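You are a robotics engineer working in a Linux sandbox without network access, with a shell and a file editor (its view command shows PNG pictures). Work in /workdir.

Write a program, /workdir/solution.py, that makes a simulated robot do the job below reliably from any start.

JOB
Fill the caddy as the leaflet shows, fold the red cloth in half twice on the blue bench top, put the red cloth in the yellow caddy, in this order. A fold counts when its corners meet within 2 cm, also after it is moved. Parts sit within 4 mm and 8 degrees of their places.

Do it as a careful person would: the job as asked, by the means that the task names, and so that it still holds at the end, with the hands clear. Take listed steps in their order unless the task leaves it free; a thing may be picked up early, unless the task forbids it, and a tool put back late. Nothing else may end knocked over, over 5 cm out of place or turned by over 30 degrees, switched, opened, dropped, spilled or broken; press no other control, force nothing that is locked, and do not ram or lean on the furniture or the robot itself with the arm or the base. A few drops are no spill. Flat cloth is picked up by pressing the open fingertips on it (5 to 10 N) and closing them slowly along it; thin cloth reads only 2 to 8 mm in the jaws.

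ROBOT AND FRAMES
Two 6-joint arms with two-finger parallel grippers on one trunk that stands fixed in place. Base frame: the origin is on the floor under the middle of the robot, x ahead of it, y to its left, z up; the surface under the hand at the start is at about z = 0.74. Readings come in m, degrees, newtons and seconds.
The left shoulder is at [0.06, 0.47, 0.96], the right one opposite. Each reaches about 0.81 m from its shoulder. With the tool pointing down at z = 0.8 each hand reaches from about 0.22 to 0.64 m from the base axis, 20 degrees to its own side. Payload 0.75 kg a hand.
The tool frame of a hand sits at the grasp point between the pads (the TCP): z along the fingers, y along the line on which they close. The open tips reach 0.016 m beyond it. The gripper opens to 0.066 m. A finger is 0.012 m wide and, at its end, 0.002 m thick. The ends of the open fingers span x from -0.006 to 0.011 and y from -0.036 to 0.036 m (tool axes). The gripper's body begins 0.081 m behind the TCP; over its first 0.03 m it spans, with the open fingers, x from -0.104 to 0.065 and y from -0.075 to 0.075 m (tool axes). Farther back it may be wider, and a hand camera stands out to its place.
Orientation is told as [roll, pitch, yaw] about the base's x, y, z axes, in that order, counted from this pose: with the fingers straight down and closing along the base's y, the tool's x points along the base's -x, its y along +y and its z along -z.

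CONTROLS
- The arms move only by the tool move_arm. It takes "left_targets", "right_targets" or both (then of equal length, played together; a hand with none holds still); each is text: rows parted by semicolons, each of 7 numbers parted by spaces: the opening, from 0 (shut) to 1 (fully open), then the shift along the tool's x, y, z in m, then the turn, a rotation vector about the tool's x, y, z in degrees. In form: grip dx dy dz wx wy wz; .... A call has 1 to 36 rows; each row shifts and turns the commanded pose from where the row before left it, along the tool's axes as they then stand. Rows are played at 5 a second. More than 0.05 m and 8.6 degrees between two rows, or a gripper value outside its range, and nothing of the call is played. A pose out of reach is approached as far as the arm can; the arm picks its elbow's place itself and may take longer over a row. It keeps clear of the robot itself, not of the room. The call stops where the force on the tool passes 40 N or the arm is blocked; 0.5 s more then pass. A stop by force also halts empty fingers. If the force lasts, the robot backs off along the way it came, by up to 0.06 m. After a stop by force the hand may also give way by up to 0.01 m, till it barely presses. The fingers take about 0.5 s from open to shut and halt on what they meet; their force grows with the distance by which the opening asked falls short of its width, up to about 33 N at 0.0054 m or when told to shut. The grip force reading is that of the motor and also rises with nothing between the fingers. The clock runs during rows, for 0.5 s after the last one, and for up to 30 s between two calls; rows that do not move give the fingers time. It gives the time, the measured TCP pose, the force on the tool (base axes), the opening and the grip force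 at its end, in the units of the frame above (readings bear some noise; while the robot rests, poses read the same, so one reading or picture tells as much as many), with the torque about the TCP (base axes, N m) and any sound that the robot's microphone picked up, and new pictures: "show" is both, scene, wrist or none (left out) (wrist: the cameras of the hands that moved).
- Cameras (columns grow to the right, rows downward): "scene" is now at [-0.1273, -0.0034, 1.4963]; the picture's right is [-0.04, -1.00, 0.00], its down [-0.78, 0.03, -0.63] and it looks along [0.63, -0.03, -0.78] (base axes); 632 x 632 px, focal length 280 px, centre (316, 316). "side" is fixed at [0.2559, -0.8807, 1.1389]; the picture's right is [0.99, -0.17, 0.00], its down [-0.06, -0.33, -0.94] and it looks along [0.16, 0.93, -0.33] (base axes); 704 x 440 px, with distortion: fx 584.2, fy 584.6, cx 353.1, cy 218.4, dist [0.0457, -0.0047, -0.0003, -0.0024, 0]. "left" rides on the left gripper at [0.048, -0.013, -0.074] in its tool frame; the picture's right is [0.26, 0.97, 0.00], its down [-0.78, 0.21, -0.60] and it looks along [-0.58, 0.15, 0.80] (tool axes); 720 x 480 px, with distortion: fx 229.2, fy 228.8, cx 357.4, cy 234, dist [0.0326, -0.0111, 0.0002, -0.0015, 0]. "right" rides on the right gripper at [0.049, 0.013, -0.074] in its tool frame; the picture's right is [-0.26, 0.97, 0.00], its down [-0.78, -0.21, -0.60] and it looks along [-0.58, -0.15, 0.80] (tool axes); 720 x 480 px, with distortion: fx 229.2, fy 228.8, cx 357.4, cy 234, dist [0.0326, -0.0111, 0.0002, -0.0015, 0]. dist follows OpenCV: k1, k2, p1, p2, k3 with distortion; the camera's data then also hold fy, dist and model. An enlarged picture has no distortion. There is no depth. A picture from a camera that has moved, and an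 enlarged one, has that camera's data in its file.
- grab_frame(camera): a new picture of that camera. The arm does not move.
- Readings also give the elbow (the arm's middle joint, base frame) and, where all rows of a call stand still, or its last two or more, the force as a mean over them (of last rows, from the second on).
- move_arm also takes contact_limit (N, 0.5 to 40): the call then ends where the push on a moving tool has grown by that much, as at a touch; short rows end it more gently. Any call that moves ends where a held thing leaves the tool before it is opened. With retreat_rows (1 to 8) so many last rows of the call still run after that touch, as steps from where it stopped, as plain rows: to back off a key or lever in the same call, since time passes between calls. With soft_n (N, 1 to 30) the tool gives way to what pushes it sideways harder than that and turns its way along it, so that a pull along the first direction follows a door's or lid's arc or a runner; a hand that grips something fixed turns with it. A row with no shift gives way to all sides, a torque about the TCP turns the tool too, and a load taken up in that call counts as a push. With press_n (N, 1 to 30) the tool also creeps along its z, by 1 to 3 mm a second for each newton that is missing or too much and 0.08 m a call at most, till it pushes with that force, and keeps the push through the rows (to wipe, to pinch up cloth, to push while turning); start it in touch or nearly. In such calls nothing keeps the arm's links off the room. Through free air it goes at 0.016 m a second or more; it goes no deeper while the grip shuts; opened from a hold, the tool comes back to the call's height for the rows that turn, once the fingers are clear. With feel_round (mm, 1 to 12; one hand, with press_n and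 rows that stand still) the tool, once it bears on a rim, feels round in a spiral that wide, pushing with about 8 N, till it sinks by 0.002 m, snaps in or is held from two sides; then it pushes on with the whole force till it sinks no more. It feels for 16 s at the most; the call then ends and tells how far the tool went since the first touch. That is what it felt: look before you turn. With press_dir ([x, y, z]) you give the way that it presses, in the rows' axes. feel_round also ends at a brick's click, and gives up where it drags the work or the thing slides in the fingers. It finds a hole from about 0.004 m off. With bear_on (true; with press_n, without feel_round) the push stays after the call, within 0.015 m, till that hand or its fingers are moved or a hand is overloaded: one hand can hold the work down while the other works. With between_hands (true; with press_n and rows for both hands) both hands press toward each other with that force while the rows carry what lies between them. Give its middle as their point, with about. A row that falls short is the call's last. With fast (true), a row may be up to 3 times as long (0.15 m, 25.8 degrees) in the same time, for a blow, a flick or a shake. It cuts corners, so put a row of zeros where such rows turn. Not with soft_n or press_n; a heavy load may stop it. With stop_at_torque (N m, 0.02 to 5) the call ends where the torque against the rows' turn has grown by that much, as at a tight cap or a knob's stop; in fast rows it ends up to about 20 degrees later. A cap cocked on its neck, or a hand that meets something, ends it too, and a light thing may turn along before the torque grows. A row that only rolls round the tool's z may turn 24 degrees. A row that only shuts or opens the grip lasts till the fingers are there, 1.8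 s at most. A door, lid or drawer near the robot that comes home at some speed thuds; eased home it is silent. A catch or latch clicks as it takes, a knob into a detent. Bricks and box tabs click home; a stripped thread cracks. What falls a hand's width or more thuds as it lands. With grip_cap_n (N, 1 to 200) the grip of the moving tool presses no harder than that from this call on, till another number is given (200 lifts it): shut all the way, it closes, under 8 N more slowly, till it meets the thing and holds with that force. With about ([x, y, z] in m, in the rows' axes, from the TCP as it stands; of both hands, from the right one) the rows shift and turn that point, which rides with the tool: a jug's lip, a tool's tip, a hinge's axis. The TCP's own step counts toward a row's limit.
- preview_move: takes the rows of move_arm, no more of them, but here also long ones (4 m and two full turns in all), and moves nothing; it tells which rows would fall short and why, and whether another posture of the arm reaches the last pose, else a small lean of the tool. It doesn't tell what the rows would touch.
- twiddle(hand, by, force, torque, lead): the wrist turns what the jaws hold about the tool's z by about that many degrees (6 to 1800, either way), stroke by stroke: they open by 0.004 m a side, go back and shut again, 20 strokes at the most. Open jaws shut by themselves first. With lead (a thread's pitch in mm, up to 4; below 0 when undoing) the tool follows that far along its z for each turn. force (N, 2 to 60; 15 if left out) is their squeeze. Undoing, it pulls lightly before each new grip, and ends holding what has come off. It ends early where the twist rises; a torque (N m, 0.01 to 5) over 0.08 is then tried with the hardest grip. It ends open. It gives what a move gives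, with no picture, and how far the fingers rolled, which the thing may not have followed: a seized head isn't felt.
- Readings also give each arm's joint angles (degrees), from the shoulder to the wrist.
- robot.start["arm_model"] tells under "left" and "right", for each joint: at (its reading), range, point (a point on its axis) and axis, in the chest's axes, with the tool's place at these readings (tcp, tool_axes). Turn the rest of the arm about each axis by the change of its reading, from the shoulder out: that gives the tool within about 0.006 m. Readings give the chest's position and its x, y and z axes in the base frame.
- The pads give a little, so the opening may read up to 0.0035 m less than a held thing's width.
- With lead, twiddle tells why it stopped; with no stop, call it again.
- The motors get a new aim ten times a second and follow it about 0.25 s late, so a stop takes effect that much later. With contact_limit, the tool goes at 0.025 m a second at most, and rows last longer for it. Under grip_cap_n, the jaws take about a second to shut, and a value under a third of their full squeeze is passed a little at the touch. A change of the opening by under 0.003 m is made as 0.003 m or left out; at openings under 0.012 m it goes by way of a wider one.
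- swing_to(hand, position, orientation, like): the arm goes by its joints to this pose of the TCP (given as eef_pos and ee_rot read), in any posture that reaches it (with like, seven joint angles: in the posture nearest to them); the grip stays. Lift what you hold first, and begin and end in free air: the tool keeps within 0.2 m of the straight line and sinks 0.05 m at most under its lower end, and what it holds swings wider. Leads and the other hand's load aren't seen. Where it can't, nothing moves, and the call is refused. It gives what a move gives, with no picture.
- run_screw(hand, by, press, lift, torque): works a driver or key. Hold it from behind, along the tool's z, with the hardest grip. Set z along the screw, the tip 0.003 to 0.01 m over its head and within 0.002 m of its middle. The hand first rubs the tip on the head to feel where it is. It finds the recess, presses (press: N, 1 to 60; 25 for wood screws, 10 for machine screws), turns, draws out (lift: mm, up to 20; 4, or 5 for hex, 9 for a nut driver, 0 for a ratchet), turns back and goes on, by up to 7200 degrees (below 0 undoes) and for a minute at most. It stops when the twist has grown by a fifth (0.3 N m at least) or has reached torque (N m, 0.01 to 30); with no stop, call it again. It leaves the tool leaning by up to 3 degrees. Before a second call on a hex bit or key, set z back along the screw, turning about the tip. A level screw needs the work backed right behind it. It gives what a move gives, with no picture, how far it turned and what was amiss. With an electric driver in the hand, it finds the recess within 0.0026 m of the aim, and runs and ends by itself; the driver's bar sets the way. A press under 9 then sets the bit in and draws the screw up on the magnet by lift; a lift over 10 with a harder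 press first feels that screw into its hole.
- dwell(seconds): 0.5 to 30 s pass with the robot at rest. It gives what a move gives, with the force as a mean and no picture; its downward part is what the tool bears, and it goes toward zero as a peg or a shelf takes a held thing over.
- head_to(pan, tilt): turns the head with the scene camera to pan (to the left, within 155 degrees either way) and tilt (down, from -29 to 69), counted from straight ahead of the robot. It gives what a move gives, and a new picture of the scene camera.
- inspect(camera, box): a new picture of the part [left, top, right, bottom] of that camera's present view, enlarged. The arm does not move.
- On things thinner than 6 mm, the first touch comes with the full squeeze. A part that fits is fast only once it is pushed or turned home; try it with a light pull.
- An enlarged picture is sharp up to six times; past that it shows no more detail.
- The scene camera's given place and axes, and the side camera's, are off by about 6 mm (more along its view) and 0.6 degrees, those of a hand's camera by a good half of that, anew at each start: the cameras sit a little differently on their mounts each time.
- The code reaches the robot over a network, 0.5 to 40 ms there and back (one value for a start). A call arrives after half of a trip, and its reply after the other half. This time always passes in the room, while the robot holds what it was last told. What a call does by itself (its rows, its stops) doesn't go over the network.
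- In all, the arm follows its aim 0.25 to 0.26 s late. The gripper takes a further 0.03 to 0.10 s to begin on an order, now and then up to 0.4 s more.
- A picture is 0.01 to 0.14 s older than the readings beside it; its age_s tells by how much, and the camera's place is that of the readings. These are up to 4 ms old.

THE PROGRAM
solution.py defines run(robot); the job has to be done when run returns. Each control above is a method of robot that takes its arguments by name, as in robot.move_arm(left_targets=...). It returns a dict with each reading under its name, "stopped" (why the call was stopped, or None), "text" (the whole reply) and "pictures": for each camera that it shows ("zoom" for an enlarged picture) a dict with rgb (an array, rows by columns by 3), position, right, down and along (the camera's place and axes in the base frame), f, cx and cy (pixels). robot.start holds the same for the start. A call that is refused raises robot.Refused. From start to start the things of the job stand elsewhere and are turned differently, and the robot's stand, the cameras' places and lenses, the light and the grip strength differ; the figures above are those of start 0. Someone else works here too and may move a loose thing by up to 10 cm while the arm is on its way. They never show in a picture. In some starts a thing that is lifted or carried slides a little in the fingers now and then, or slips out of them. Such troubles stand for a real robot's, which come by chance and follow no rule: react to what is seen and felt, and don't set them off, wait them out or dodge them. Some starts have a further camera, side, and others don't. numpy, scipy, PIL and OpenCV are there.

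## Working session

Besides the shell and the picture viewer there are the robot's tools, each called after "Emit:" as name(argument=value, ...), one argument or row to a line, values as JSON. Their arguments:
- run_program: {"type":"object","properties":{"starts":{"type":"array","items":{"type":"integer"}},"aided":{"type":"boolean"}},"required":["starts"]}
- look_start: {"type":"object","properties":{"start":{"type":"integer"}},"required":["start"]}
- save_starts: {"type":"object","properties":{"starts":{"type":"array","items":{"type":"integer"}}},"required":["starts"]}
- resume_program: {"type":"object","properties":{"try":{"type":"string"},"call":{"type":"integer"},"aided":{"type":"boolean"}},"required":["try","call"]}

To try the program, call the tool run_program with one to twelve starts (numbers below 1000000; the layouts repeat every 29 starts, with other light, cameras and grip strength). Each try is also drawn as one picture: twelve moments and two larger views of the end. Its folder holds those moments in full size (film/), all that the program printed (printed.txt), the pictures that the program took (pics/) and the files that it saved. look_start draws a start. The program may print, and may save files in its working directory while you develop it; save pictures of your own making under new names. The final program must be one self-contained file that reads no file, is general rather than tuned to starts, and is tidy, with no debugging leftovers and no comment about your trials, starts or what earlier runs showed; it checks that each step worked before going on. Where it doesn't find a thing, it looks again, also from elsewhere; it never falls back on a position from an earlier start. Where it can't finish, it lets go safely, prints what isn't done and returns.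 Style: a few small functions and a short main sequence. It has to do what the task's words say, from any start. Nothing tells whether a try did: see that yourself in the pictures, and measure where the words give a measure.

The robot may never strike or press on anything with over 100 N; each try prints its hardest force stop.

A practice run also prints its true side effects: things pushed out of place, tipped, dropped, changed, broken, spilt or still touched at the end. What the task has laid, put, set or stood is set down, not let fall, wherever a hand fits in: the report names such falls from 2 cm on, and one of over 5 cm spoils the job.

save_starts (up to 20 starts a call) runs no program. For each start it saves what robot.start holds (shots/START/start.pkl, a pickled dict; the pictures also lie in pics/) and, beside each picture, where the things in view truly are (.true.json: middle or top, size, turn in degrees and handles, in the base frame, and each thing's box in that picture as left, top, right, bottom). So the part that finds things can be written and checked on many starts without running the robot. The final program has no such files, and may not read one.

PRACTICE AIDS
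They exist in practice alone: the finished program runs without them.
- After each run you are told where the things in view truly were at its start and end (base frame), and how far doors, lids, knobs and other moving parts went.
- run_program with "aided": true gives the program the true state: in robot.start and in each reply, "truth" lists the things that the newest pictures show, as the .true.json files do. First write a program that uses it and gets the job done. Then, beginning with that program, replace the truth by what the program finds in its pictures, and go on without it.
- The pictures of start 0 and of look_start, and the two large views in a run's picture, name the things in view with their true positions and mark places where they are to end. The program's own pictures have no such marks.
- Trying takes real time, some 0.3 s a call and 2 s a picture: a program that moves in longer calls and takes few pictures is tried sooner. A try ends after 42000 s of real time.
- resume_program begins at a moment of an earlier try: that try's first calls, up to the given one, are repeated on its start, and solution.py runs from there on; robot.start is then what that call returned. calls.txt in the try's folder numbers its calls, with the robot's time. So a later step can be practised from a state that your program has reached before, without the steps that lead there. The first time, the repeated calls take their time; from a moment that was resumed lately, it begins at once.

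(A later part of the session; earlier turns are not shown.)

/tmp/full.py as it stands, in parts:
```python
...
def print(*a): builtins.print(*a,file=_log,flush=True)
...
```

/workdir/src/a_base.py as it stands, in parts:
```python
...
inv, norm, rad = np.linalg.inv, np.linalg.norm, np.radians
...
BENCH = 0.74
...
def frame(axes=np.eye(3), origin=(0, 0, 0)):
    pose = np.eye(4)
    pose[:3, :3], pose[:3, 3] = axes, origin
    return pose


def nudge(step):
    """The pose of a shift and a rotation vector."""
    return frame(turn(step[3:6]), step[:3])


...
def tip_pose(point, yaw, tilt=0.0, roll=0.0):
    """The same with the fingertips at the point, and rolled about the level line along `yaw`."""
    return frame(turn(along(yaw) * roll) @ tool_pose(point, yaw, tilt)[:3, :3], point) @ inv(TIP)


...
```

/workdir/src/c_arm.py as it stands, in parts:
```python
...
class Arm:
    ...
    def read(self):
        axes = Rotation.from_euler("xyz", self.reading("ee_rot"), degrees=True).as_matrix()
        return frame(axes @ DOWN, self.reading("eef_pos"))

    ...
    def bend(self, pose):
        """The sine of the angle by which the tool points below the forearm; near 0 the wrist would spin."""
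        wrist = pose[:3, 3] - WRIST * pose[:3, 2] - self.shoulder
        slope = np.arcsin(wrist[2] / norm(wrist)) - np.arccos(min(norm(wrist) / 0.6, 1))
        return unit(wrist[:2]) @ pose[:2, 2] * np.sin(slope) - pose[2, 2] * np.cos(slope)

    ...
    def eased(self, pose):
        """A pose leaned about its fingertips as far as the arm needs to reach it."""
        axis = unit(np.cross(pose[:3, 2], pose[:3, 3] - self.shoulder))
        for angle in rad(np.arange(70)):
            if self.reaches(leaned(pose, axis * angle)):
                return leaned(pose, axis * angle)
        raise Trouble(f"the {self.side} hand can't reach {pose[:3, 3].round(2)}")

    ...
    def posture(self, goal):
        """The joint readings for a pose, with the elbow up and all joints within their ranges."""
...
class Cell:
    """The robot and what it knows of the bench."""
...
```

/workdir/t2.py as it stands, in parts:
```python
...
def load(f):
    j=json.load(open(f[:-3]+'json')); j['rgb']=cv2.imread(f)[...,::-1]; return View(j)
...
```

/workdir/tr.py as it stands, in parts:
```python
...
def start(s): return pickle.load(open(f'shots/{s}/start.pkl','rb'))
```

Emit:
run_program(
  starts=[6,12,14,15,16,19,21,22,23,28,43,44],
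  aided=true,
)

```text
start 6: the program ran to its end; ended at 78 s after 67 calls; force stops 0; side effects: none; picture: runs/101_start6/film.png
truly, at the start (base frame, m): red capped bottle middle [0.347, -0.332, 0.782], turned 48.0 degrees; green capped bottle middle [0.399, -0.254, 0.782], turned -22.0 degrees; blue capped bottle middle [0.354, -0.482, 0.782], turned -89.0 degrees; purple capped bottle middle [0.318, -0.593, 0.782], turned -29.0 degrees; small spirit bottle middle [0.311, -0.209, 0.785], turned -120.0 degrees; thermometer case middle [0.661, -0.174, 0.807], turned -106.0 degrees; black labelling marker middle [0.674, -0.128, 0.807], turned -106.0 degrees; red cloth middle [0.455, 0.02, 0.741], its own corners [[0.285, 0.205, 0.741], [0.318, -0.176, 0.742], [0.616, -0.159, 0.741], [0.583, 0.221, 0.741]], 100% lying open; blue bench top top [0.61, -0.095, 0.74], turned -90.0 degrees; yellow caddy top [0.574, -0.518, 0.745], turned 119.0 degrees; yellow caddy middle [0.56, -0.494, 0.757], turned 119.0 degrees; pen stand middle [0.667, -0.151, 0.755], turned -106.0 degrees
truly, at the end (base frame, m): red capped bottle middle [0.347, -0.332, 0.782], turned 48.0 degrees; green capped bottle middle [0.399, -0.254, 0.782], turned -22.0 degrees; blue capped bottle middle [0.354, -0.482, 0.782], turned -89.0 degrees; purple capped bottle middle [0.318, -0.593, 0.782], turned -29.0 degrees; small spirit bottle middle [0.311, -0.209, 0.785], turned -120.0 degrees; thermometer case middle [0.661, -0.174, 0.807], turned -106.0 degrees; black labelling marker middle [0.674, -0.128, 0.807], turned -106.0 degrees; red cloth middle [0.421, 0.185, 0.742], its own corners [[0.491, 0.384, 0.741], [0.485, 0.002, 0.741], [0.486, -0.011, 0.742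], [0.494, 0.37, 0.743]], 53% lying open; blue bench top top [0.61, -0.095, 0.74], turned -90.0 degrees; yellow caddy top [0.574, -0.518, 0.745], turned 119.0 degrees

start 12: the program ran to its end; ended at 81 s after 67 calls; force stops 0; side effects: none; picture: runs/101_start12/film.png
truly, at the start (base frame, m): red capped bottle middle [0.269, -0.446, 0.782], turned -63.0 degrees; green capped bottle middle [0.274, -0.356, 0.782], turned -107.0 degrees; blue capped bottle middle [0.263, -0.554, 0.782], turned -49.0 degrees; purple capped bottle middle [0.42, -0.227, 0.782], turned 9.0 degrees; small spirit bottle middle [0.35, -0.222, 0.785], turned 122.0 degrees; thermometer case middle [0.643, -0.229, 0.807], turned -94.0 degrees; black labelling marker middle [0.646, -0.181, 0.807], turned -94.0 degrees; red cloth middle [0.415, 0.072, 0.741], its own corners [[0.259, 0.269, 0.741], [0.263, -0.113, 0.742], [0.562, -0.119, 0.741], [0.558, 0.263, 0.741]], 100% lying open; blue bench top top [0.56, -0.095, 0.74], turned -90.0 degrees; yellow caddy top [0.467, -0.477, 0.745], turned 75.0 degrees; yellow caddy middle [0.474, -0.45, 0.757], turned 75.0 degrees; leaflet middle [0.682, 0.089, 0.873], turned -89.0 degrees; pen stand middle [0.645, -0.205, 0.755], turned -94.0 degrees
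truly, at the end (base frame, m): red capped bottle middle [0.269, -0.446, 0.782], turned -63.0 degrees; green capped bottle middle [0.274, -0.356, 0.782], turned -107.0 degrees; blue capped bottle middle [0.263, -0.554, 0.782], turned -49.0 degrees; purple capped bottle middle [0.42, -0.227, 0.782], turned 9.0 degrees; small spirit bottle middle [0.35, -0.222, 0.785], turned 122.0 degrees; thermometer case middle [0.643, -0.229, 0.807], turned -94.0 degrees; black labelling marker middle [0.646, -0.181, 0.807], turned -94.0 degrees; red cloth middle [0.39, 0.18, 0.743], its own corners [[0.469, 0.374, 0.741], [0.442, -0.007, 0.741], [0.444, -0.016, 0.742], [0.47, 0.364, 0.742]], 52% lying open; blue bench top top [0.56, -0.095, 0.74], turned -90.0 degrees; yellow caddy top [0.467, -0.477, 0.745], turned 75.0 degrees; yellow caddy middle [0.474, -0.45, 0.757], turned 75.0 degrees

start 14: the program ran to its end; ended at 75 s after 65 calls; force stops 0; side effects: none; picture: runs/101_start14/film.png
truly, at the start (base frame, m): red capped bottle middle [0.285, -0.339, 0.782], turned -99.0 degrees; green capped bottle middle [0.22, -0.378, 0.782], turned 176.0 degrees; blue capped bottle middle [0.285, -0.238, 0.782], turned -159.0 degrees; purple capped bottle middle [0.408, -0.484, 0.782], turned 85.0 degrees; small spirit bottle middle [0.252, -0.16, 0.785], turned 67.0 degrees; thermometer case middle [0.606, -0.09, 0.807], turned -92.0 degrees; black labelling marker middle [0.608, -0.042, 0.807], turned -92.0 degrees; red cloth middle [0.387, 0.146, 0.741], its own corners [[0.242, 0.352, 0.741], [0.225, -0.031, 0.742], [0.523, -0.053, 0.741], [0.54, 0.328, 0.741]], 100% lying open; blue bench top top [0.56, 0.005, 0.74], turned -90.0 degrees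; yellow caddy top [0.455, -0.272, 0.745], turned -90.0 degrees; yellow caddy middle [0.455, -0.3, 0.757], turned -90.0 degrees; pen stand middle [0.607, -0.066, 0.755], turned -92.0 degrees
truly, at the end (base frame, m): red capped bottle middle [0.285, -0.339, 0.782], turned -99.0 degrees; green capped bottle middle [0.22, -0.378, 0.782], turned 176.0 degrees; blue capped bottle middle [0.285, -0.238, 0.782], turned -159.0 degrees; purple capped bottle middle [0.408, -0.484, 0.782], turned 85.0 degrees; small spirit bottle middle [0.252, -0.16, 0.785], turned 67.0 degrees; thermometer case middle [0.606, -0.09, 0.807], turned -92.0 degrees; black labelling marker middle [0.608, -0.042, 0.807], turned -92.0 degrees; red cloth middle [0.394, 0.201, 0.742], its own corners [[0.446, 0.404, 0.741], [0.465, 0.023, 0.741], [0.461, 0.008, 0.741], [0.47, 0.386, 0.741]], 54% lying open; blue bench top top [0.56, 0.005, 0.74], turned -90.0 degrees; yellow caddy top [0.455, -0.272, 0.745], turned -90.0 degrees

start 15: the program ran to its end; ended at 80 s after 67 calls; force stops 0; side effects: none; picture: runs/101_start15/film.png
truly, at the start (base frame, m): red capped bottle middle [0.269, -0.39, 0.782], turned 78.0 degrees; green capped bottle middle [0.504, -0.156, 0.782], turned 27.0 degrees; blue capped bottle middle [0.258, -0.124, 0.782], turned -127.0 degrees; purple capped bottle middle [0.266, -0.27, 0.782], turned -100.0 degrees; small spirit bottle middle [0.333, -0.142, 0.785], turned -177.0 degrees; thermometer case middle [0.601, -0.099, 0.807], turned -97.0 degrees; black labelling marker middle [0.606, -0.051, 0.807], turned -97.0 degrees; red cloth middle [0.405, 0.165, 0.741], its own corners [[0.226, 0.342, 0.741], [0.277, -0.037, 0.742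], [0.574, -0.007, 0.741], [0.524, 0.372, 0.741]], 100% lying open; blue bench top top [0.56, 0.005, 0.74], turned -90.0 degrees; yellow caddy top [0.47, -0.416, 0.745], turned 52.0 degrees; pen stand middle [0.603, -0.075, 0.755], turned -97.0 degrees; yellow caddy middle [0.487, -0.394, 0.757], turned 52.0 degrees; leaflet middle [0.772, 0.074, 0.873], turned -85.0 degrees
truly, at the end (base frame, m): red capped bottle middle [0.269, -0.39, 0.782], turned 78.0 degrees; green capped bottle middle [0.504, -0.156, 0.782], turned 27.0 degrees; blue capped bottle middle [0.258, -0.124, 0.782], turned -127.0 degrees; purple capped bottle middle [0.266, -0.27, 0.782], turned -100.0 degrees; small spirit bottle middle [0.333, -0.142, 0.785], turned -177.0 degrees; thermometer case middle [0.601, -0.099, 0.807], turned -97.0 degrees; black labelling marker middle [0.606, -0.051, 0.807], turned -97.0 degrees; red cloth middle [0.403, 0.196, 0.743], its own corners [[0.47, 0.397, 0.741], [0.472, 0.015, 0.741], [0.458, 0.0, 0.741], [0.476, 0.379, 0.743]], 54% lying open; blue bench top top [0.56, 0.005, 0.74], turned -90.0 degrees; yellow caddy top [0.47, -0.416, 0.745], turned 52.0 degrees

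start 16: the program ran to its end; ended at 82 s after 66 calls; force stops 0; side effects: none; picture: runs/101_start16/film.png
truly, at the start (base frame, m): red capped bottle middle [0.245, -0.377, 0.782], turned -179.0 degrees; green capped bottle middle [0.29, -0.186, 0.782], turned -55.0 degrees; blue capped bottle middle [0.268, -0.467, 0.782], turned 67.0 degrees; purple capped bottle middle [0.285, -0.256, 0.782], turned -70.0 degrees; small spirit bottle middle [0.296, -0.33, 0.785], turned 51.0 degrees; thermometer case middle [0.594, -0.124, 0.807], turned -88.0 degrees; black labelling marker middle [0.593, -0.076, 0.807], turned -88.0 degrees; red cloth middle [0.383, 0.118, 0.741], its own corners [[0.239, 0.324, 0.741], [0.221, -0.058, 0.742], [0.518, -0.081, 0.741], [0.537, 0.3, 0.741]], 100% lying open; blue bench top top [0.56, 0.005, 0.74], turned -90.0 degrees; yellow caddy top [0.521, -0.32, 0.745], turned -121.0 degrees; yellow caddy middle [0.507, -0.344, 0.757], turned -121.0 degrees; pen stand middle [0.593, -0.1, 0.755], turned -88.0 degrees; leaflet middle [0.765, 0.106, 0.873], turned -94.0 degrees
truly, at the end (base frame, m): red capped bottle middle [0.245, -0.377, 0.782], turned -179.0 degrees; green capped bottle middle [0.29, -0.186, 0.782], turned -55.0 degrees; blue capped bottle middle [0.268, -0.467, 0.782], turned 67.0 degrees; purple capped bottle middle [0.285, -0.256, 0.782], turned -70.0 degrees; small spirit bottle middle [0.296, -0.33, 0.785], turned 51.0 degrees; thermometer case middle [0.594, -0.124, 0.807], turned -88.0 degrees; black labelling marker middle [0.593, -0.076, 0.807], turned -88.0 degrees; red cloth middle [0.4, 0.198, 0.742], its own corners [[0.471, 0.396, 0.741], [0.464, 0.014, 0.741],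 [0.463, 0.004, 0.742], [0.472, 0.385, 0.742]], 53% lying open; blue bench top top [0.56, 0.005, 0.74], turned -90.0 degrees; yellow caddy top [0.521, -0.32, 0.745], turned -121.0 degrees

start 19: the program ran to its end; ended at 81 s after 67 calls; force stops 0; side effects: none; picture: runs/101_start19/film.png
truly, at the start (base frame, m): red capped bottle middle [0.289, -0.35, 0.782], turned 92.0 degrees; green capped bottle middle [0.371, -0.133, 0.782], turned 115.0 degrees; blue capped bottle middle [0.24, -0.276, 0.782], turned -91.0 degrees; purple capped bottle middle [0.265, -0.432, 0.782], turned -9.0 degrees; small spirit bottle middle [0.232, -0.227, 0.785], turned -100.0 degrees; thermometer case middle [0.604, -0.099, 0.807], turned -100.0 degrees; black labelling marker middle [0.612, -0.052, 0.807], turned -100.0 degrees; red cloth middle [0.418, 0.088, 0.741], its own corners [[0.254, 0.279, 0.741], [0.274, -0.103, 0.742], [0.573, -0.097, 0.741], [0.553, 0.285, 0.741]], 100% lying open; blue bench top top [0.56, 0.005, 0.74], turned -90.0 degrees; yellow caddy top [0.509, -0.32, 0.745], turned -172.0 degrees; yellow caddy middle [0.481, -0.324, 0.757], turned -172.0 degrees; pen stand middle [0.608, -0.076, 0.755], turned -100.0 degrees; leaflet middle [0.769, 0.062, 0.873], turned -94.0 degrees
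truly, at the end (base frame, m): red capped bottle middle [0.289, -0.35, 0.782], turned 92.0 degrees; green capped bottle middle [0.37, -0.14, 0.782], turned 115.0 degrees; blue capped bottle middle [0.24, -0.276, 0.782], turned -91.0 degrees; purple capped bottle middle [0.265, -0.432, 0.782], turned -9.0 degrees; small spirit bottle middle [0.232, -0.227, 0.785], turned -100.0 degrees; thermometer case middle [0.604, -0.099, 0.807], turned -100.0 degrees; black labelling marker middle [0.612, -0.052, 0.807], turned -100.0 degrees; red cloth middle [0.395, 0.196, 0.743], its own corners [[0.475, 0.39, 0.741], [0.445, 0.009, 0.741], [0.445, -0.001, 0.742], [0.48, 0.378, 0.742]], 54% lying open; blue bench top top [0.56, 0.005, 0.74], turned -90.0 degrees; yellow caddy top [0.509, -0.32, 0.745], turned -172.0 degrees

start 21: the program ran to its end; ended at 84 s after 72 calls; force stops 0; side effects: none; picture: runs/101_start21/film.png
truly, at the start (base frame, m): red capped bottle middle [0.276, -0.443, 0.782], turned 178.0 degrees; green capped bottle middle [0.284, -0.244, 0.782], turned 101.0 degrees; blue capped bottle middle [0.326, -0.587, 0.782], turned 141.0 degrees; purple capped bottle middle [0.334, -0.172, 0.782], turned 89.0 degrees; small spirit bottle middle [0.439, -0.173, 0.785], turned -179.0 degrees; thermometer case middle [0.614, -0.236, 0.807], turned -87.0 degrees; black labelling marker middle [0.612, -0.188, 0.807], turned -87.0 degrees; red cloth middle [0.377, 0.079, 0.741], its own corners [[0.209, 0.266, 0.741], [0.237, -0.115, 0.742], [0.536, -0.102, 0.741], [0.508, 0.278, 0.741]], 100% lying open; blue bench top top [0.56, -0.045, 0.74], turned -90.0 degrees; yellow caddy top [0.447, -0.434, 0.745], turned 91.0 degrees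; yellow caddy middle [0.447, -0.406, 0.757], turned 91.0 degrees; pen stand middle [0.613, -0.212, 0.755], turned -87.0 degrees
truly, at the end (base frame, m): red capped bottle middle [0.276, -0.443, 0.782], turned 178.0 degrees; green capped bottle middle [0.284, -0.244, 0.782], turned 101.0 degrees; blue capped bottle middle [0.326, -0.587, 0.782], turned 141.0 degrees; purple capped bottle middle [0.334, -0.172, 0.782], turned 89.0 degrees; small spirit bottle middle [0.439, -0.173, 0.785], turned -179.0 degrees; thermometer case middle [0.614, -0.236, 0.807], turned -87.0 degrees; black labelling marker middle [0.612, -0.188, 0.807], turned -87.0 degrees; red cloth middle [0.401, 0.195, 0.742], its own corners [[0.466, 0.395, 0.741], [0.469, 0.013, 0.741], [0.47, 0.002, 0.742], [0.469, 0.383, 0.742]], 54% lying open; blue bench top top [0.56, -0.045, 0.74], turned -90.0 degrees; yellow caddy top [0.447, -0.434, 0.745], turned 91.0 degrees

start 22: the program ran to its end; ended at 76 s after 66 calls; force stops 0; side effects: none; picture: runs/101_start22/film.png
truly, at the start (base frame, m): red capped bottle middle [0.297, -0.306, 0.782], turned -107.0 degrees; green capped bottle middle [0.274, -0.135, 0.782], turned -90.0 degrees; blue capped bottle middle [0.319, -0.209, 0.782], turned -173.0 degrees; purple capped bottle middle [0.34, -0.522, 0.782], turned 178.0 degrees; small spirit bottle middle [0.29, -0.4, 0.785], turned 161.0 degrees; thermometer case middle [0.663, -0.127, 0.807], turned -81.0 degrees; black labelling marker middle [0.655, -0.08, 0.807], turned -81.0 degrees; red cloth middle [0.388, 0.114, 0.741], its own corners [[0.209, 0.29, 0.741], [0.261, -0.089, 0.742], [0.558, -0.057, 0.741], [0.506, 0.321, 0.741]], 100% lying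 open; blue bench top top [0.56, 0.005, 0.74], turned -90.0 degrees; yellow caddy top [0.554, -0.321, 0.745], turned 172.0 degrees; yellow caddy middle [0.526, -0.317, 0.757], turned 172.0 degrees; pen stand middle [0.659, -0.104, 0.755], turned -81.0 degrees; leaflet middle [0.727, 0.201, 0.873], turned -99.0 degrees
truly, at the end (base frame, m): red capped bottle middle [0.297, -0.306, 0.782], turned -107.0 degrees; green capped bottle middle [0.274, -0.135, 0.782], turned -90.0 degrees; blue capped bottle middle [0.319, -0.209, 0.782], turned -173.0 degrees; purple capped bottle middle [0.34, -0.522, 0.782], turned 178.0 degrees; small spirit bottle middle [0.29, -0.4, 0.785], turned 161.0 degrees; thermometer case middle [0.663, -0.127, 0.807], turned -81.0 degrees; black labelling marker middle [0.655, -0.08, 0.807], turned -81.0 degrees; red cloth middle [0.388, 0.186, 0.743], its own corners [[0.459, 0.382, 0.741], [0.447, 0.0, 0.741], [0.449, -0.009, 0.742], [0.463, 0.373, 0.742]], 53% lying open; blue bench top top [0.56, 0.005, 0.74], turned -90.0 degrees; yellow caddy top [0.554, -0.321, 0.745], turned 172.0 degrees

start 23: the program ran to its end; ended at 78 s after 65 calls; force stops 0; side effects: none; picture: runs/101_start23/film.png
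truly, at the start (base frame, m): red capped bottle middle [0.268, -0.536, 0.782], turned 158.0 degrees; green capped bottle middle [0.476, -0.12, 0.782], turned 154.0 degrees; blue capped bottle middle [0.276, -0.342, 0.782], turned -62.0 degrees; purple capped bottle middle [0.237, -0.421, 0.782], turned -87.0 degrees; small spirit bottle middle [0.385, -0.136, 0.785], turned 146.0 degrees; thermometer case middle [0.615, -0.082, 0.807], turned -71.0 degrees; black labelling marker middle [0.599, -0.037, 0.807], turned -71.0 degrees; red cloth middle [0.385, 0.134, 0.741], its own corners [[0.227, 0.329, 0.741], [0.236, -0.053, 0.742], [0.534, -0.055, 0.741], [0.526, 0.327, 0.741]], 100% lying open; blue bench top top [0.56, 0.005, 0.74], turned -90.0 degrees; yellow caddy top [0.453, -0.36, 0.745], turned 12.0 degrees; pen stand middle [0.607, -0.06, 0.755], turned -71.0 degrees; yellow caddy middle [0.48, -0.354, 0.757], turned 12.0 degrees; leaflet middle [0.773, 0.085, 0.873], turned -90.0 degrees
truly, at the end (base frame, m): red capped bottle middle [0.268, -0.536, 0.782], turned 158.0 degrees; green capped bottle middle [0.476, -0.12, 0.782], turned 154.0 degrees; blue capped bottle middle [0.276, -0.342, 0.782], turned -62.0 degrees; purple capped bottle middle [0.237, -0.421, 0.782], turned -87.0 degrees; small spirit bottle middle [0.385, -0.136, 0.785], turned 146.0 degrees; thermometer case middle [0.615, -0.082, 0.807], turned -71.0 degrees; black labelling marker middle [0.599, -0.037, 0.807], turned -71.0 degrees; red cloth middle [0.384, 0.17, 0.743], its own corners [[0.462, 0.365, 0.741], [0.433, -0.017, 0.741], [0.44, -0.027, 0.743], [0.464, 0.354, 0.742]], 53% lying open; blue bench top top [0.56, 0.005, 0.74], turned -90.0 degrees; yellow caddy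 top [0.453, -0.36, 0.745], turned 12.0 degrees

start 28: the program ran to its end; ended at 79 s after 66 calls; force stops 0; side effects: none; picture: runs/101_start28/film.png
truly, at the start (base frame, m): red capped bottle middle [0.336, -0.406, 0.782], turned -97.0 degrees; green capped bottle middle [0.446, -0.541, 0.782], turned -136.0 degrees; blue capped bottle middle [0.352, -0.308, 0.782], turned -153.0 degrees; purple capped bottle middle [0.453, -0.121, 0.782], turned -34.0 degrees; small spirit bottle middle [0.337, -0.247, 0.785], turned 89.0 degrees; thermometer case middle [0.589, -0.17, 0.807], turned -99.0 degrees; black labelling marker middle [0.596, -0.122, 0.807], turned -99.0 degrees; red cloth middle [0.419, 0.154, 0.741], its own corners [[0.247, 0.337, 0.741], [0.284, -0.044, 0.742], [0.582, -0.024, 0.741], [0.545, 0.356, 0.741]], 100% lying open; blue bench top top [0.56, 0.005, 0.74], turned -90.0 degrees; yellow caddy top [0.593, -0.339, 0.745], turned -178.0 degrees; pen stand middle [0.593, -0.146, 0.755], turned -99.0 degrees; yellow caddy middle [0.565, -0.34, 0.757], turned -178.0 degrees; leaflet middle [0.758, 0.078, 0.873], turned -88.0 degrees
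truly, at the end (base frame, m): red capped bottle middle [0.336, -0.406, 0.782], turned -97.0 degrees; green capped bottle middle [0.446, -0.541, 0.782], turned -136.0 degrees; blue capped bottle middle [0.352, -0.308, 0.782], turned -153.0 degrees; purple capped bottle middle [0.453, -0.121, 0.782], turned -34.0 degrees; small spirit bottle middle [0.337, -0.247, 0.785], turned 89.0 degrees; thermometer case middle [0.589, -0.17, 0.807], turned -99.0 degrees; black labelling marker middle [0.596, -0.122, 0.807], turned -99.0 degrees; red cloth middle [0.405, 0.205, 0.743], its own corners [[0.473, 0.402, 0.741], [0.465, 0.019, 0.741], [0.469, 0.011, 0.742], [0.477, 0.393, 0.742]], 53% lying open; blue bench top top [0.56, 0.005, 0.74], turned -90.0 degrees; yellow caddy top [0.593, -0.339, 0.745], turned -178.0 degrees

start 43: the program ran to its end; ended at 89 s after 75 calls; force stops 0; side effects: none; picture: runs/101_start43/film.png
truly, at the start (base frame, m): red capped bottle middle [0.285, -0.339, 0.782], turned -99.0 degrees; green capped bottle middle [0.22, -0.378, 0.782], turned 176.0 degrees; blue capped bottle middle [0.285, -0.238, 0.782], turned -159.0 degrees; purple capped bottle middle [0.408, -0.484, 0.782], turned 85.0 degrees; small spirit bottle middle [0.252, -0.16, 0.785], turned 67.0 degrees; thermometer case middle [0.606, -0.09, 0.807], turned -92.0 degrees; black labelling marker middle [0.608, -0.042, 0.807], turned -92.0 degrees; red cloth middle [0.387, 0.146, 0.741], its own corners [[0.242, 0.352, 0.741], [0.225, -0.031, 0.742], [0.523, -0.053, 0.741], [0.54, 0.328, 0.741]], 100% lying open; blue bench top top [0.56, 0.005, 0.74], turned -90.0 degrees; yellow caddy top [0.455, -0.272, 0.745], turned -90.0 degrees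; yellow caddy middle [0.455, -0.3, 0.757], turned -90.0 degrees; pen stand middle [0.607, -0.066, 0.755], turned -92.0 degrees
truly, at the end (base frame, m): red capped bottle middle [0.285, -0.339, 0.782], turned -99.0 degrees; green capped bottle middle [0.22, -0.378, 0.782], turned 176.0 degrees; blue capped bottle middle [0.285, -0.238, 0.782], turned -159.0 degrees; purple capped bottle middle [0.408, -0.484, 0.782], turned 85.0 degrees; small spirit bottle middle [0.252, -0.16, 0.785], turned 67.0 degrees; thermometer case middle [0.606, -0.09, 0.807], turned -92.0 degrees; black labelling marker middle [0.608, -0.042, 0.807], turned -92.0 degrees; red cloth middle [0.385, 0.186, 0.743], its own corners [[0.463, 0.38, 0.741], [0.439, -0.002, 0.741], [0.439, -0.009, 0.742], [0.464, 0.37, 0.743]], 52% lying open; blue bench top top [0.56, 0.005, 0.74], turned -90.0 degrees; yellow caddy top [0.455, -0.272, 0.745], turned -90.0 degrees

start 44: the program ran to its end; ended at 78 s after 65 calls; force stops 0; side effects: none; picture: runs/101_start44/film.png
truly, at the start (base frame, m): red capped bottle middle [0.269, -0.39, 0.782], turned 78.0 degrees; green capped bottle middle [0.504, -0.156, 0.782], turned 27.0 degrees; blue capped bottle middle [0.258, -0.124, 0.782], turned -127.0 degrees; purple capped bottle middle [0.266, -0.27, 0.782], turned -100.0 degrees; small spirit bottle middle [0.333, -0.142, 0.785], turned -177.0 degrees; thermometer case middle [0.601, -0.099, 0.807], turned -97.0 degrees; black labelling marker middle [0.606, -0.051, 0.807], turned -97.0 degrees; red cloth middle [0.405, 0.165, 0.741], its own corners [[0.226, 0.342, 0.741], [0.277, -0.037, 0.742], [0.574, -0.007, 0.741], [0.524, 0.372, 0.741]], 100% lying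 open; blue bench top top [0.56, 0.005, 0.74], turned -90.0 degrees; yellow caddy top [0.47, -0.416, 0.745], turned 52.0 degrees; yellow caddy middle [0.487, -0.394, 0.757], turned 52.0 degrees; pen stand middle [0.603, -0.075, 0.755], turned -97.0 degrees
truly, at the end (base frame, m): red capped bottle middle [0.269, -0.39, 0.782], turned 78.0 degrees; green capped bottle middle [0.504, -0.156, 0.782], turned 27.0 degrees; blue capped bottle middle [0.258, -0.124, 0.782], turned -127.0 degrees; purple capped bottle middle [0.266, -0.27, 0.782], turned -100.0 degrees; small spirit bottle middle [0.333, -0.142, 0.785], turned -177.0 degrees; thermometer case middle [0.601, -0.099, 0.807], turned -97.0 degrees; black labelling marker middle [0.606, -0.051, 0.807], turned -97.0 degrees; red cloth middle [0.399, 0.199, 0.743], its own corners [[0.469, 0.396, 0.741], [0.453, 0.013, 0.741], [0.461, 0.003, 0.743], [0.476, 0.385, 0.742]], 54% lying open; blue bench top top [0.56, 0.005, 0.74], turned -90.0 degrees; yellow caddy top [0.47, -0.416, 0.745], turned 52.0 degrees
```

```bash
cd /workdir; for d in runs/101_start*; do echo "== $d"; grep -hE "^(Q|L|TEXT|STOP|drawn|FIRM) " $d/log.txt | cut -c1-200; done
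```

```text
== runs/101_start12
STOP 50.7 stopped in row 8 (left hand): the held thing left the tool; the commanded pose is now the measured one
FIRM [(0.0026, 6.4)]
Q | t6 -8 [19, 25] =-3 g26 | t6 -16 [15, 24] =-6 g22
drawn [18, 10]
L hang left [6, 24, -130] [19, 15, -128] right [13, -15, -133] [28, -23, -124] pairs 16 19 bend [np.float64(0.73), np.float64(0.68)]
L down left [124, 25, -10] [126, 15, -9] right [131, -10, -7] [130, -19, -6] pairs 10 9 bend [np.float64(0.12), np.float64(0.72)]
== runs/101_start14
STOP 50.7 stopped in row 8 (left hand): the held thing left the tool; the commanded pose is now the measured one
Q | t6 11 [26, 15] =0 g20 | t6 -4 [16, 24] =4 g26
drawn [27, 9]
L hang left [-13, 20, -129] [3, 8, -133] right [13, -13, -130] [25, -28, -118] pairs 21 23 bend [np.float64(0.74), np.float64(0.68)]
L down left [102, 36, -11] [125, 18, -11] right [129, -7, -9] [124, -21, -9] pairs 29 15 bend [np.float64(0.12), np.float64(0.73)]
== runs/101_start15
STOP 49.4 stopped in row 8 (left hand): the held thing left the tool; the commanded pose is now the measured one
FIRM [(0.0027, 10.0), (0.0026, 6.0)]
Q | t6 -12 [17, 24] =-5 g26 | t6 -12 [15, 23] =-4 g22
drawn [18, 10]
L hang left [3, 29, -130] [22, 12, -128] right [6, -12, -133] [32, -24, -113] pairs 25 35 bend [np.float64(0.74), np.float64(0.68)]
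L down left [127, 31, -7] [133, 14, -5] right [122, -9, -14] [107, -24, -14] pairs 18 21 bend [np.float64(0.12), np.float64(0.72)]
== runs/101_start16
STOP 51.2 stopped in row 8 (left hand): the held thing left the tool; the commanded pose is now the measured one
FIRM [(0.0028, 6.6)]
Q | t6 11 [20, 21] =11 g24 | t6 1 [18, 23] =5 g24
drawn [21, 18]
L hang left [-7, 28, -131] [13, 18, -125] right [3, -12, -132] [6, -23, -129] pairs 23 12 bend [np.float64(0.74), np.float64(0.68)]
L down left [120, 27, -9] [121, 16, -8] right [113, -15, -14] [113, -26, -13] pairs 11 11 bend [np.float64(0.12), np.float64(0.72)]
== runs/101_start19
STOP 51.0 stopped in row 8 (right hand): the held thing left the tool; the commanded pose is now the measured one
FIRM [(0.0026, 5.1)]
Q | t6 -2 [18, 20] =0 g23 | t6 -6 [16, 25] =4 g21
drawn [25, 12]
L hang left [3, 26, -131] [18, 13, -129] right [3, -13, -133] [29, -23, -119] pairs 19 31 bend [np.float64(0.74), np.float64(0.67)]
L down left [128, 27, -9] [132, 15, -8] right [118, -16, -13] [117, -26, -12] pairs 13 10 bend [np.float64(0.11), np.float64(0.73)]
== runs/101_start21
FIRM [(0.0029, 7.6), (0.0029, 4.8)]
Q | t6 1 [21, 25] =6 g26 | t6 -4 [19, 21] =-1 g26
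drawn [18, 11]
L hang left [3, 29, -128] [15, 16, -125] right [7, -11, -130] [21, -25, -117] pairs 18 24 bend [np.float64(0.74), np.float64(0.66)]
L down left [122, 31, -8] [125, 19, -7] right [125, -14, -11] [126, -25, -10] pairs 12 11 bend [np.float64(0.12), np.float64(0.73)]
== runs/101_start22
STOP 51.7 stopped in row 7 (right hand): the held thing left the tool; the commanded pose is now the measured one
Q | t6 -2 [23, 20] =-5 g24 | t6 -12 [14, 24] =-2 g21
drawn [24, 8]
L hang left [21, 22, -130] [25, 12, -127] right [14, -18, -133] [19, -26, -129] pairs 12 10 bend [np.float64(0.74), np.float64(0.67)]
L down left [126, 24, -9] [130, 15, -8] right [125, -14, -10] [126, -22, -9] pairs 10 8 bend [np.float64(0.12), np.float64(0.72)]
== runs/101_start23
FIRM [(0.0031, 5.3), (0.0029, 2.8)]
Q | t6 -14 [20, 24] =-10 g26 | t6 -23 [18, 23] =-18 g22
drawn [18, 15]
L hang left [8, 22, -131] [26, 11, -127] right [17, -16, -132] [18, -24, -127] pairs 21 9 bend [np.float64(0.74), np.float64(0.68)]
L down left [128, 23, -10] [132, 12, -9] right [132, -15, -9] [135, -26, -8] pairs 12 11 bend [np.float64(0.12), np.float64(0.73)]
== runs/101_start28
STOP 50.2 stopped in row 8 (left hand): the held thing left the tool; the commanded pose is now the measured one
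FIRM [(0.0029, 4.9), (0.0026, 4.3)]
Q | t6 5 [24, 18] =-1 g26 | t6 -5 [14, 23] =4 g22
drawn [22, 9]
L hang left [5, 25, -130] [17, 14, -128] right [0, -16, -133] [16, -25, -124] pairs 17 20 bend [np.float64(0.74), np.float64(0.67)]
L down left [123, 30, -10] [127, 21, -9] right [120, -14, -12] [122, -23, -11] pairs 10 9 bend [np.float64(0.12), np.float64(0.73)]
== runs/101_start43
STOP 58.7 stopped in row 4 (right hand): the held thing left the tool; the commanded pose is now the measured one
FIRM [(0.0024, 4.6)]
Q | t6 8 [18, 24] =14 g20 | t6 -9 [15, 23] =0 g20
drawn [20, 10]
L hang left [-3, 15, -136] [23, 5, -130] right [4, -22, -133] [29, -28, -122] pairs 28 28 bend [np.float64(0.74), np.float64(0.69)]
L down left [118, 21, -8] [119, 10, -6] right [118, -20, -12] [117, -28, -11] pairs 11 8 bend [np.float64(0.11), np.float64(0.71)]
== runs/101_start44
FIRM [(0.0031, 8.0)]
Q | t6 -5 [21, 25] =-1 g24 | t6 -8 [15, 23] =1 g24
drawn [22, 11]
L hang left [-14, 29, -127] [10, 20, -126] right [1, -9, -131] [31, -18, -122] pairs 26 33 bend [np.float64(0.74), np.float64(0.67)]
L down left [119, 31, -9] [126, 20, -8] right [123, -9, -11] [126, -18, -10] pairs 13 10 bend [np.float64(0.11), np.float64(0.73)]
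== runs/101_start6
FIRM [(0.0029, 5.2), (0.0028, 7.0)]
Q | t6 8 [22, 19] =6 g25 | t6 -6 [17, 22] =0 g27
drawn [21, 12]
L hang left [-2, 28, -128] [17, 14, -125] right [14, -10, -130] [24, -26, -118] pairs 24 22 bend [np.float64(0.76), np.float64(0.66)]
L down left [120, 29, -11] [124, 15, -9] right [128, -11, -7] [129, -24, -6] pairs 14 13 bend [np.float64(0.14), np.float64(0.74)]
```

```bash
cd /workdir && cat mp.py; cat pk.py; ls runs/101_start14/pics | tail -8; ls runs/101_start15/pics | tail -8
```

```text
# mp.py cols size file...
import sys,cv2,numpy as np
cols,sz=int(sys.argv[1]),int(sys.argv[2]); ims=[]
for f in sys.argv[3:]:
    im=cv2.imread(f); k=sz/im.shape[1]; im=cv2.resize(im,None,fx=k,fy=k,interpolation=cv2.INTER_AREA)
    t=f.split('/')[1][9:]+':'+f.split('/')[-1][:-4]
    cv2.putText(im,t,(3,14),0,0.45,(0,0,0),3); cv2.putText(im,t,(3,14),0,0.45,(0,255,255),1); ims.append(im)
rows=[ims[i:i+cols] for i in range(0,len(ims),cols)]
W=np.zeros((sum(max(i.shape[0] for i in r) for r in rows),cols*sz,3),np.uint8); y=0
for r in rows:
    for j,im in enumerate(r): W[y:y+im.shape[0],j*sz:j*sz+im.shape[1]]=im
    y+=max(i.shape[0] for i in r)
cv2.imwrite('v/a.png',W)
# pk.py RUN tagregex [nth] -> list picture files taken at the time of the log line "C <tag> t"
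import sys,re,glob,os
run,rx=sys.argv[1:3]; nth=int(sys.argv[3]) if len(sys.argv)>3 else 0
for d in sorted(glob.glob(f'runs/{run}_start*')):
    L=open(d+'/log.txt').read().split('\n'); 
    a,b=rx.split('>') if '>' in rx else ('',rx)
    i=next((i for i,l in enumerate(L) if re.match(a,l)),None)
    if i is None: continue
    ts=[float(l.split()[2]) for l in L[i:] if re.match(b,l)]
    if len(ts)<=max(nth,-nth-1): continue
    calls=[l.split() for l in open(d+'/calls.txt') if l[0].isdigit()]
    shots=[c for c in calls if c[3] in('inspect','grab_frame','head_to')]
    pics=sorted((f for f in glob.glob(d+'/pics/*.png') if '/000_' not in f),key=lambda f:int(os.path.basename(f).split('_')[0]))
    k=[j for j,c in enumerate(shots) if abs(float(c[1])-ts[nth])<.11]
    if k and len(pics)==len(shots): print(pics[k[-1]],end=' ')
    else: print('mismatch',d,len(pics),len(shots),file=sys.stderr)
063_zoom.json
063_zoom.png
065_zoom.json
065_zoom.png
072_scene.json
072_scene.png
073_zoom.json
073_zoom.png
066_zoom.json
066_zoom.png
068_zoom.json
068_zoom.png
075_scene.json
075_scene.png
076_zoom.json
076_zoom.png
```

```bash
cd /workdir && python3 mp.py 3 520 runs/101_start14/pics/{063,065,073}_zoom.png runs/101_start15/pics/{066,068,076}_zoom.png
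```

```text
(no output)
```

View /workdir/v/a.png

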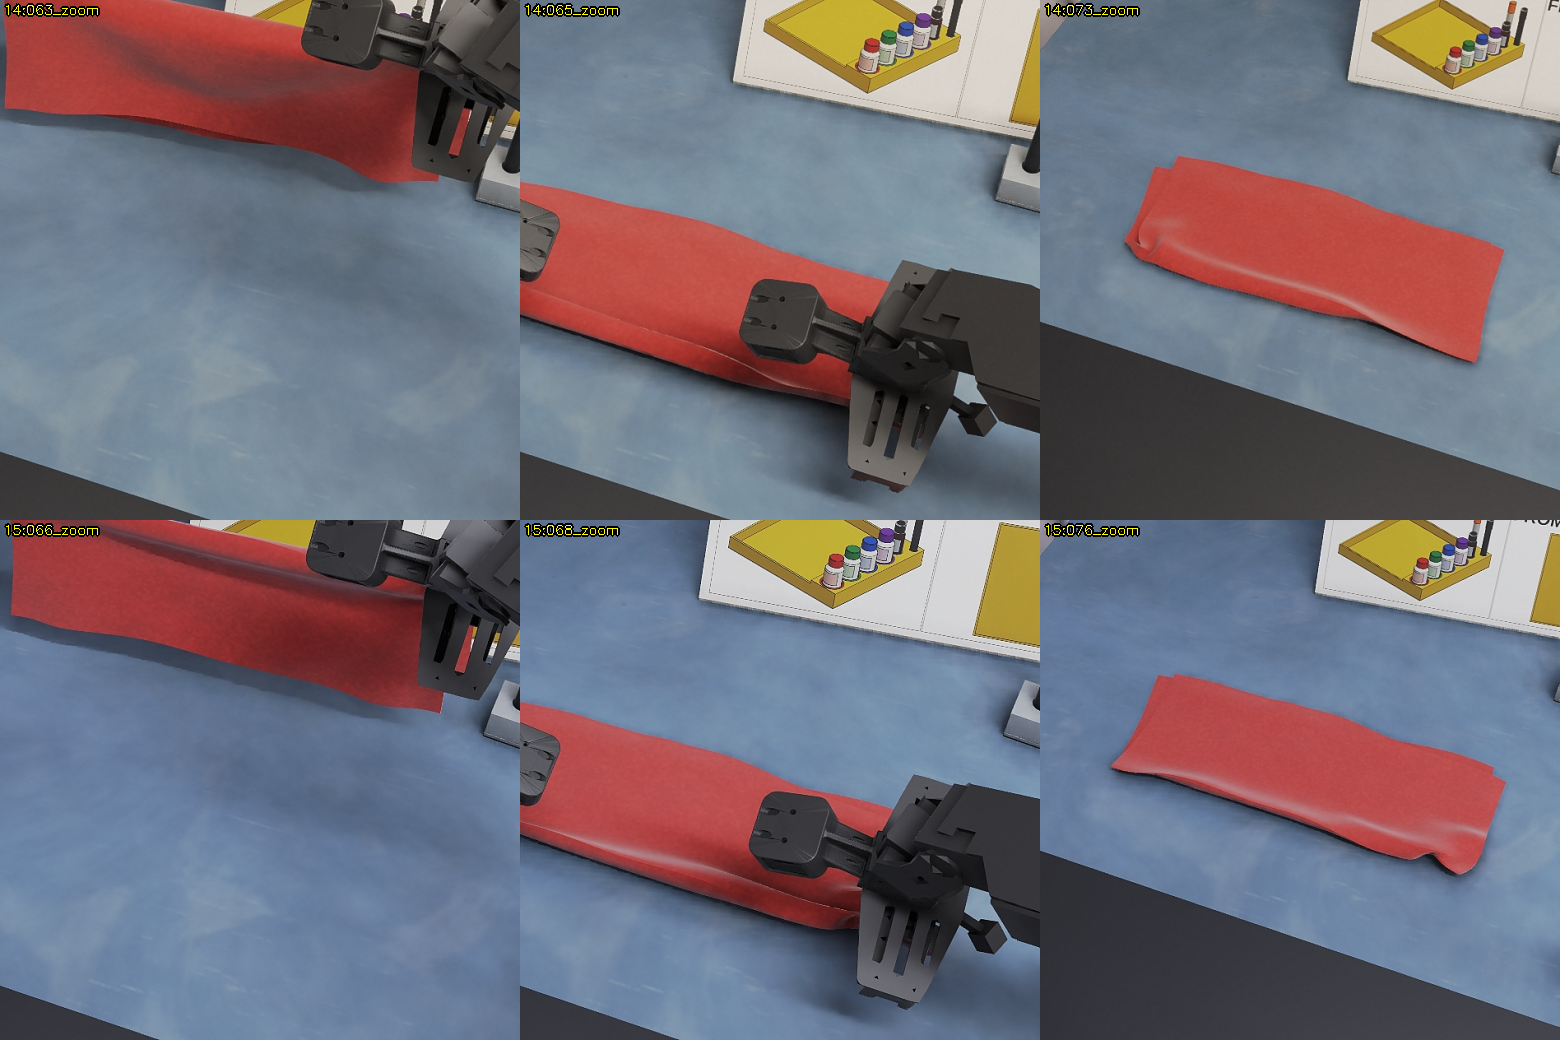

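```bash
cd /workdir && cat k1.py | head -30; cat > t40.py <<'EOF'
import pickle,types,sys
exec(open('src/a_base.py').read()+open('src/b_view.py').read()+open('src/b_item.py').read()+open('src/c_arm.py').read())
s=pickle.load(open('shots/0/start.pkl','rb'))
cell=Cell(types.SimpleNamespace(start=s)); arm=cell.left
for y in (.363,.40,.45,.55):
  print('y',y)
  for back,h in ((.2,.136),(.16,.118),(.105,.104),(.072,.08),(.043,.052),(.018,.025),(0,.008)):
    out=[]
    for roll in (15,20,25,30,35,45):
        p=frame(origin=(.345+back,y,BENCH+h))@nudge([0,0,0,0,-rad(roll),0])@tip_pose(np.zeros(3),-np.pi/2,rad(6))
        p=arm.eased(p)
        try: a=np.degrees(arm.posture(p)); out.append(f"{roll}:{arm.bend(p):.2f}/{a[3]:.0f},{a[4]:.0f}")
        except Trouble: out.append(f"{roll}:{arm.bend(p):.2f}/--")
    print(back,h,*out)
EOF
python3 t40.py
```

```text
import pickle,types,os
os.chdir('/tmp')
exec(''.join(open(f'/workdir/src/{n}.py').read() for n in 'a_base b_view b_item c_arm d_fill e_haul'.split()))
np.set_printoptions(precision=3,suppress=True,linewidth=170)
cell=Cell(types.SimpleNamespace(start=pickle.load(open('/workdir/shots/23/start.pkl','rb'))))
L,R=cell.arms
def post(a,P):
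    try: return np.degrees(a.posture(P)).round().astype(int).tolist(),round(a.stretch(P),2)
    except Trouble as t: return str(t)[:22],round(a.stretch(P),2)
y 0.363
0.2 0.136 15:0.76/4,48 20:0.66/3,41 25:0.56/1,33 30:0.44/-1,25 35:0.31/-6,17 45:0.03/-82,4
0.16 0.118 15:0.67/4,41 20:0.57/2,34 25:0.46/0,26 30:0.34/-4,19 35:0.21/-15,11 45:-0.08/-136,8
0.105 0.104 15:0.58/4,34 20:0.47/1,27 25:0.36/-3,20 30:0.23/-13,12 35:0.10/-47,6 45:-0.19/-147,15
0.072 0.08 15:0.48/4,27 20:0.36/-0,20 25:0.24/-8,13 30:0.11/-39,6 35:-0.03/-120,7 45:-0.33/-153,23
0.043 0.052 15:0.35/4,19 20:0.23/-3,12 25:0.10/-33,5 30:-0.04/-129,6 35:-0.19/-149,15 45:-0.48/-157,33
0.018 0.025 15:0.22/4,11 20:0.09/-21,4 25:-0.05/-142,6 30:-0.20/-155,14 35:-0.34/-157,24 45:-0.62/-158,44
0 0.008 15:0.12/3,6 20:-0.01/-142,3 25:-0.16/-158,12 30:-0.30/-159,21 35:-0.45/-159,31 45:-0.70/-158,51
y 0.4
0.2 0.136 15:0.75/6,48 20:0.66/6,40 25:0.55/5,33 30:0.43/5,25 35:0.30/5,17 45:0.02/32,-0
0.16 0.118 15:0.67/6,41 20:0.57/6,34 25:0.45/6,26 30:0.33/6,18 35:0.19/5,10 45:-0.10/8,-7
0.105 0.104 15:0.58/7,34 20:0.47/6,27 25:0.35/6,19 30:0.22/5,11 35:0.08/-3,3 45:-0.22/10,-14
0.072 0.08 15:0.47/8,27 20:0.36/7,20 25:0.23/7,12 30:0.09/4,4 35:-0.05/12,-5 45:-0.36/-170,23
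0.043 0.052 15:0.34/10,19 20:0.22/11,11 25:0.08/15,3 30:-0.06/5,-5 35:-0.22/8,-14 45:-0.53/-171,35
0.018 0.025 15:0.21/16,11 20:0.07/34,3 25:-0.08/-3,-6 30:-0.23/5,-15 35:-0.39/-- 45:-0.69/-170,47
0 0.008 15:0.11/31,5 20:-0.04/-- 25:-0.19/1,-13 30:-0.35/5,-22 35:-0.51/-- 45:-0.79/-170,55
y 0.45
0.2 0.136 15:0.75/8,48 20:0.66/9,41 25:0.55/11,33 30:0.43/14,25 35:0.30/20,18 45:0.02/--
0.16 0.118 15:0.67/9,42 20:0.57/11,34 25:0.46/13,27 30:0.33/18,19 35:0.20/31,12 45:-0.10/--
0.105 0.104 15:0.58/10,35 20:0.47/13,28 25:0.35/17,20 30:0.22/27,13 35:0.08/60,7 45:-0.22/--
0.072 0.08 15:0.48/13,28 20:0.36/17,21 25:0.23/26,14 30:0.10/56,7 35:-0.05/-- 45:-0.37/--
0.043 0.052 15:0.35/18,20 20:0.22/28,13 25:0.09/61,7 30:-0.06/-- 35:-0.22/-- 45:-0.54/--
0.018 0.025 15:0.21/29,12 20:0.07/66,7 25:-0.07/-- 30:-0.23/-- 35:-0.40/-- 45:-0.71/--
0 0.008 15:0.11/51,8 20:-0.03/-- 25:-0.19/-- 30:-0.35/-- 35:-0.52/-- 45:-0.82/--
y 0.55
0.2 0.136 15:0.78/12,52 20:0.69/15,44 25:0.59/20,37 30:0.47/26,31 35:0.35/37,25 45:0.08/--
0.16 0.118 15:0.70/13,45 20:0.61/18,38 25:0.50/24,32 30:0.38/34,26 35:0.25/49,21 45:-0.02/--
0.105 0.104 15:0.62/16,39 20:0.52/22,33 25:0.41/31,27 30:0.29/45,22 35:0.16/-- 45:-0.11/--
0.072 0.08 15:0.53/19,33 20:0.42/28,27 25:0.30/41,22 30:0.18/61,19 35:0.05/-- 45:-0.23/--
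0.043 0.052 15:0.41/25,26 20:0.30/39,21 25:0.18/60,17 30:0.05/-- 35:-0.09/-- 45:-0.35/--
0.018 0.025 15:0.29/35,19 20:0.17/58,16 25:0.04/-- 30:-0.09/-- 35:-0.22/-- 45:-0.47/--
0 0.008 15:0.21/47,16 20:0.08/-- 25:-0.05/-- 30:-0.18/-- 35:-0.31/-- 45:-0.53/--
```

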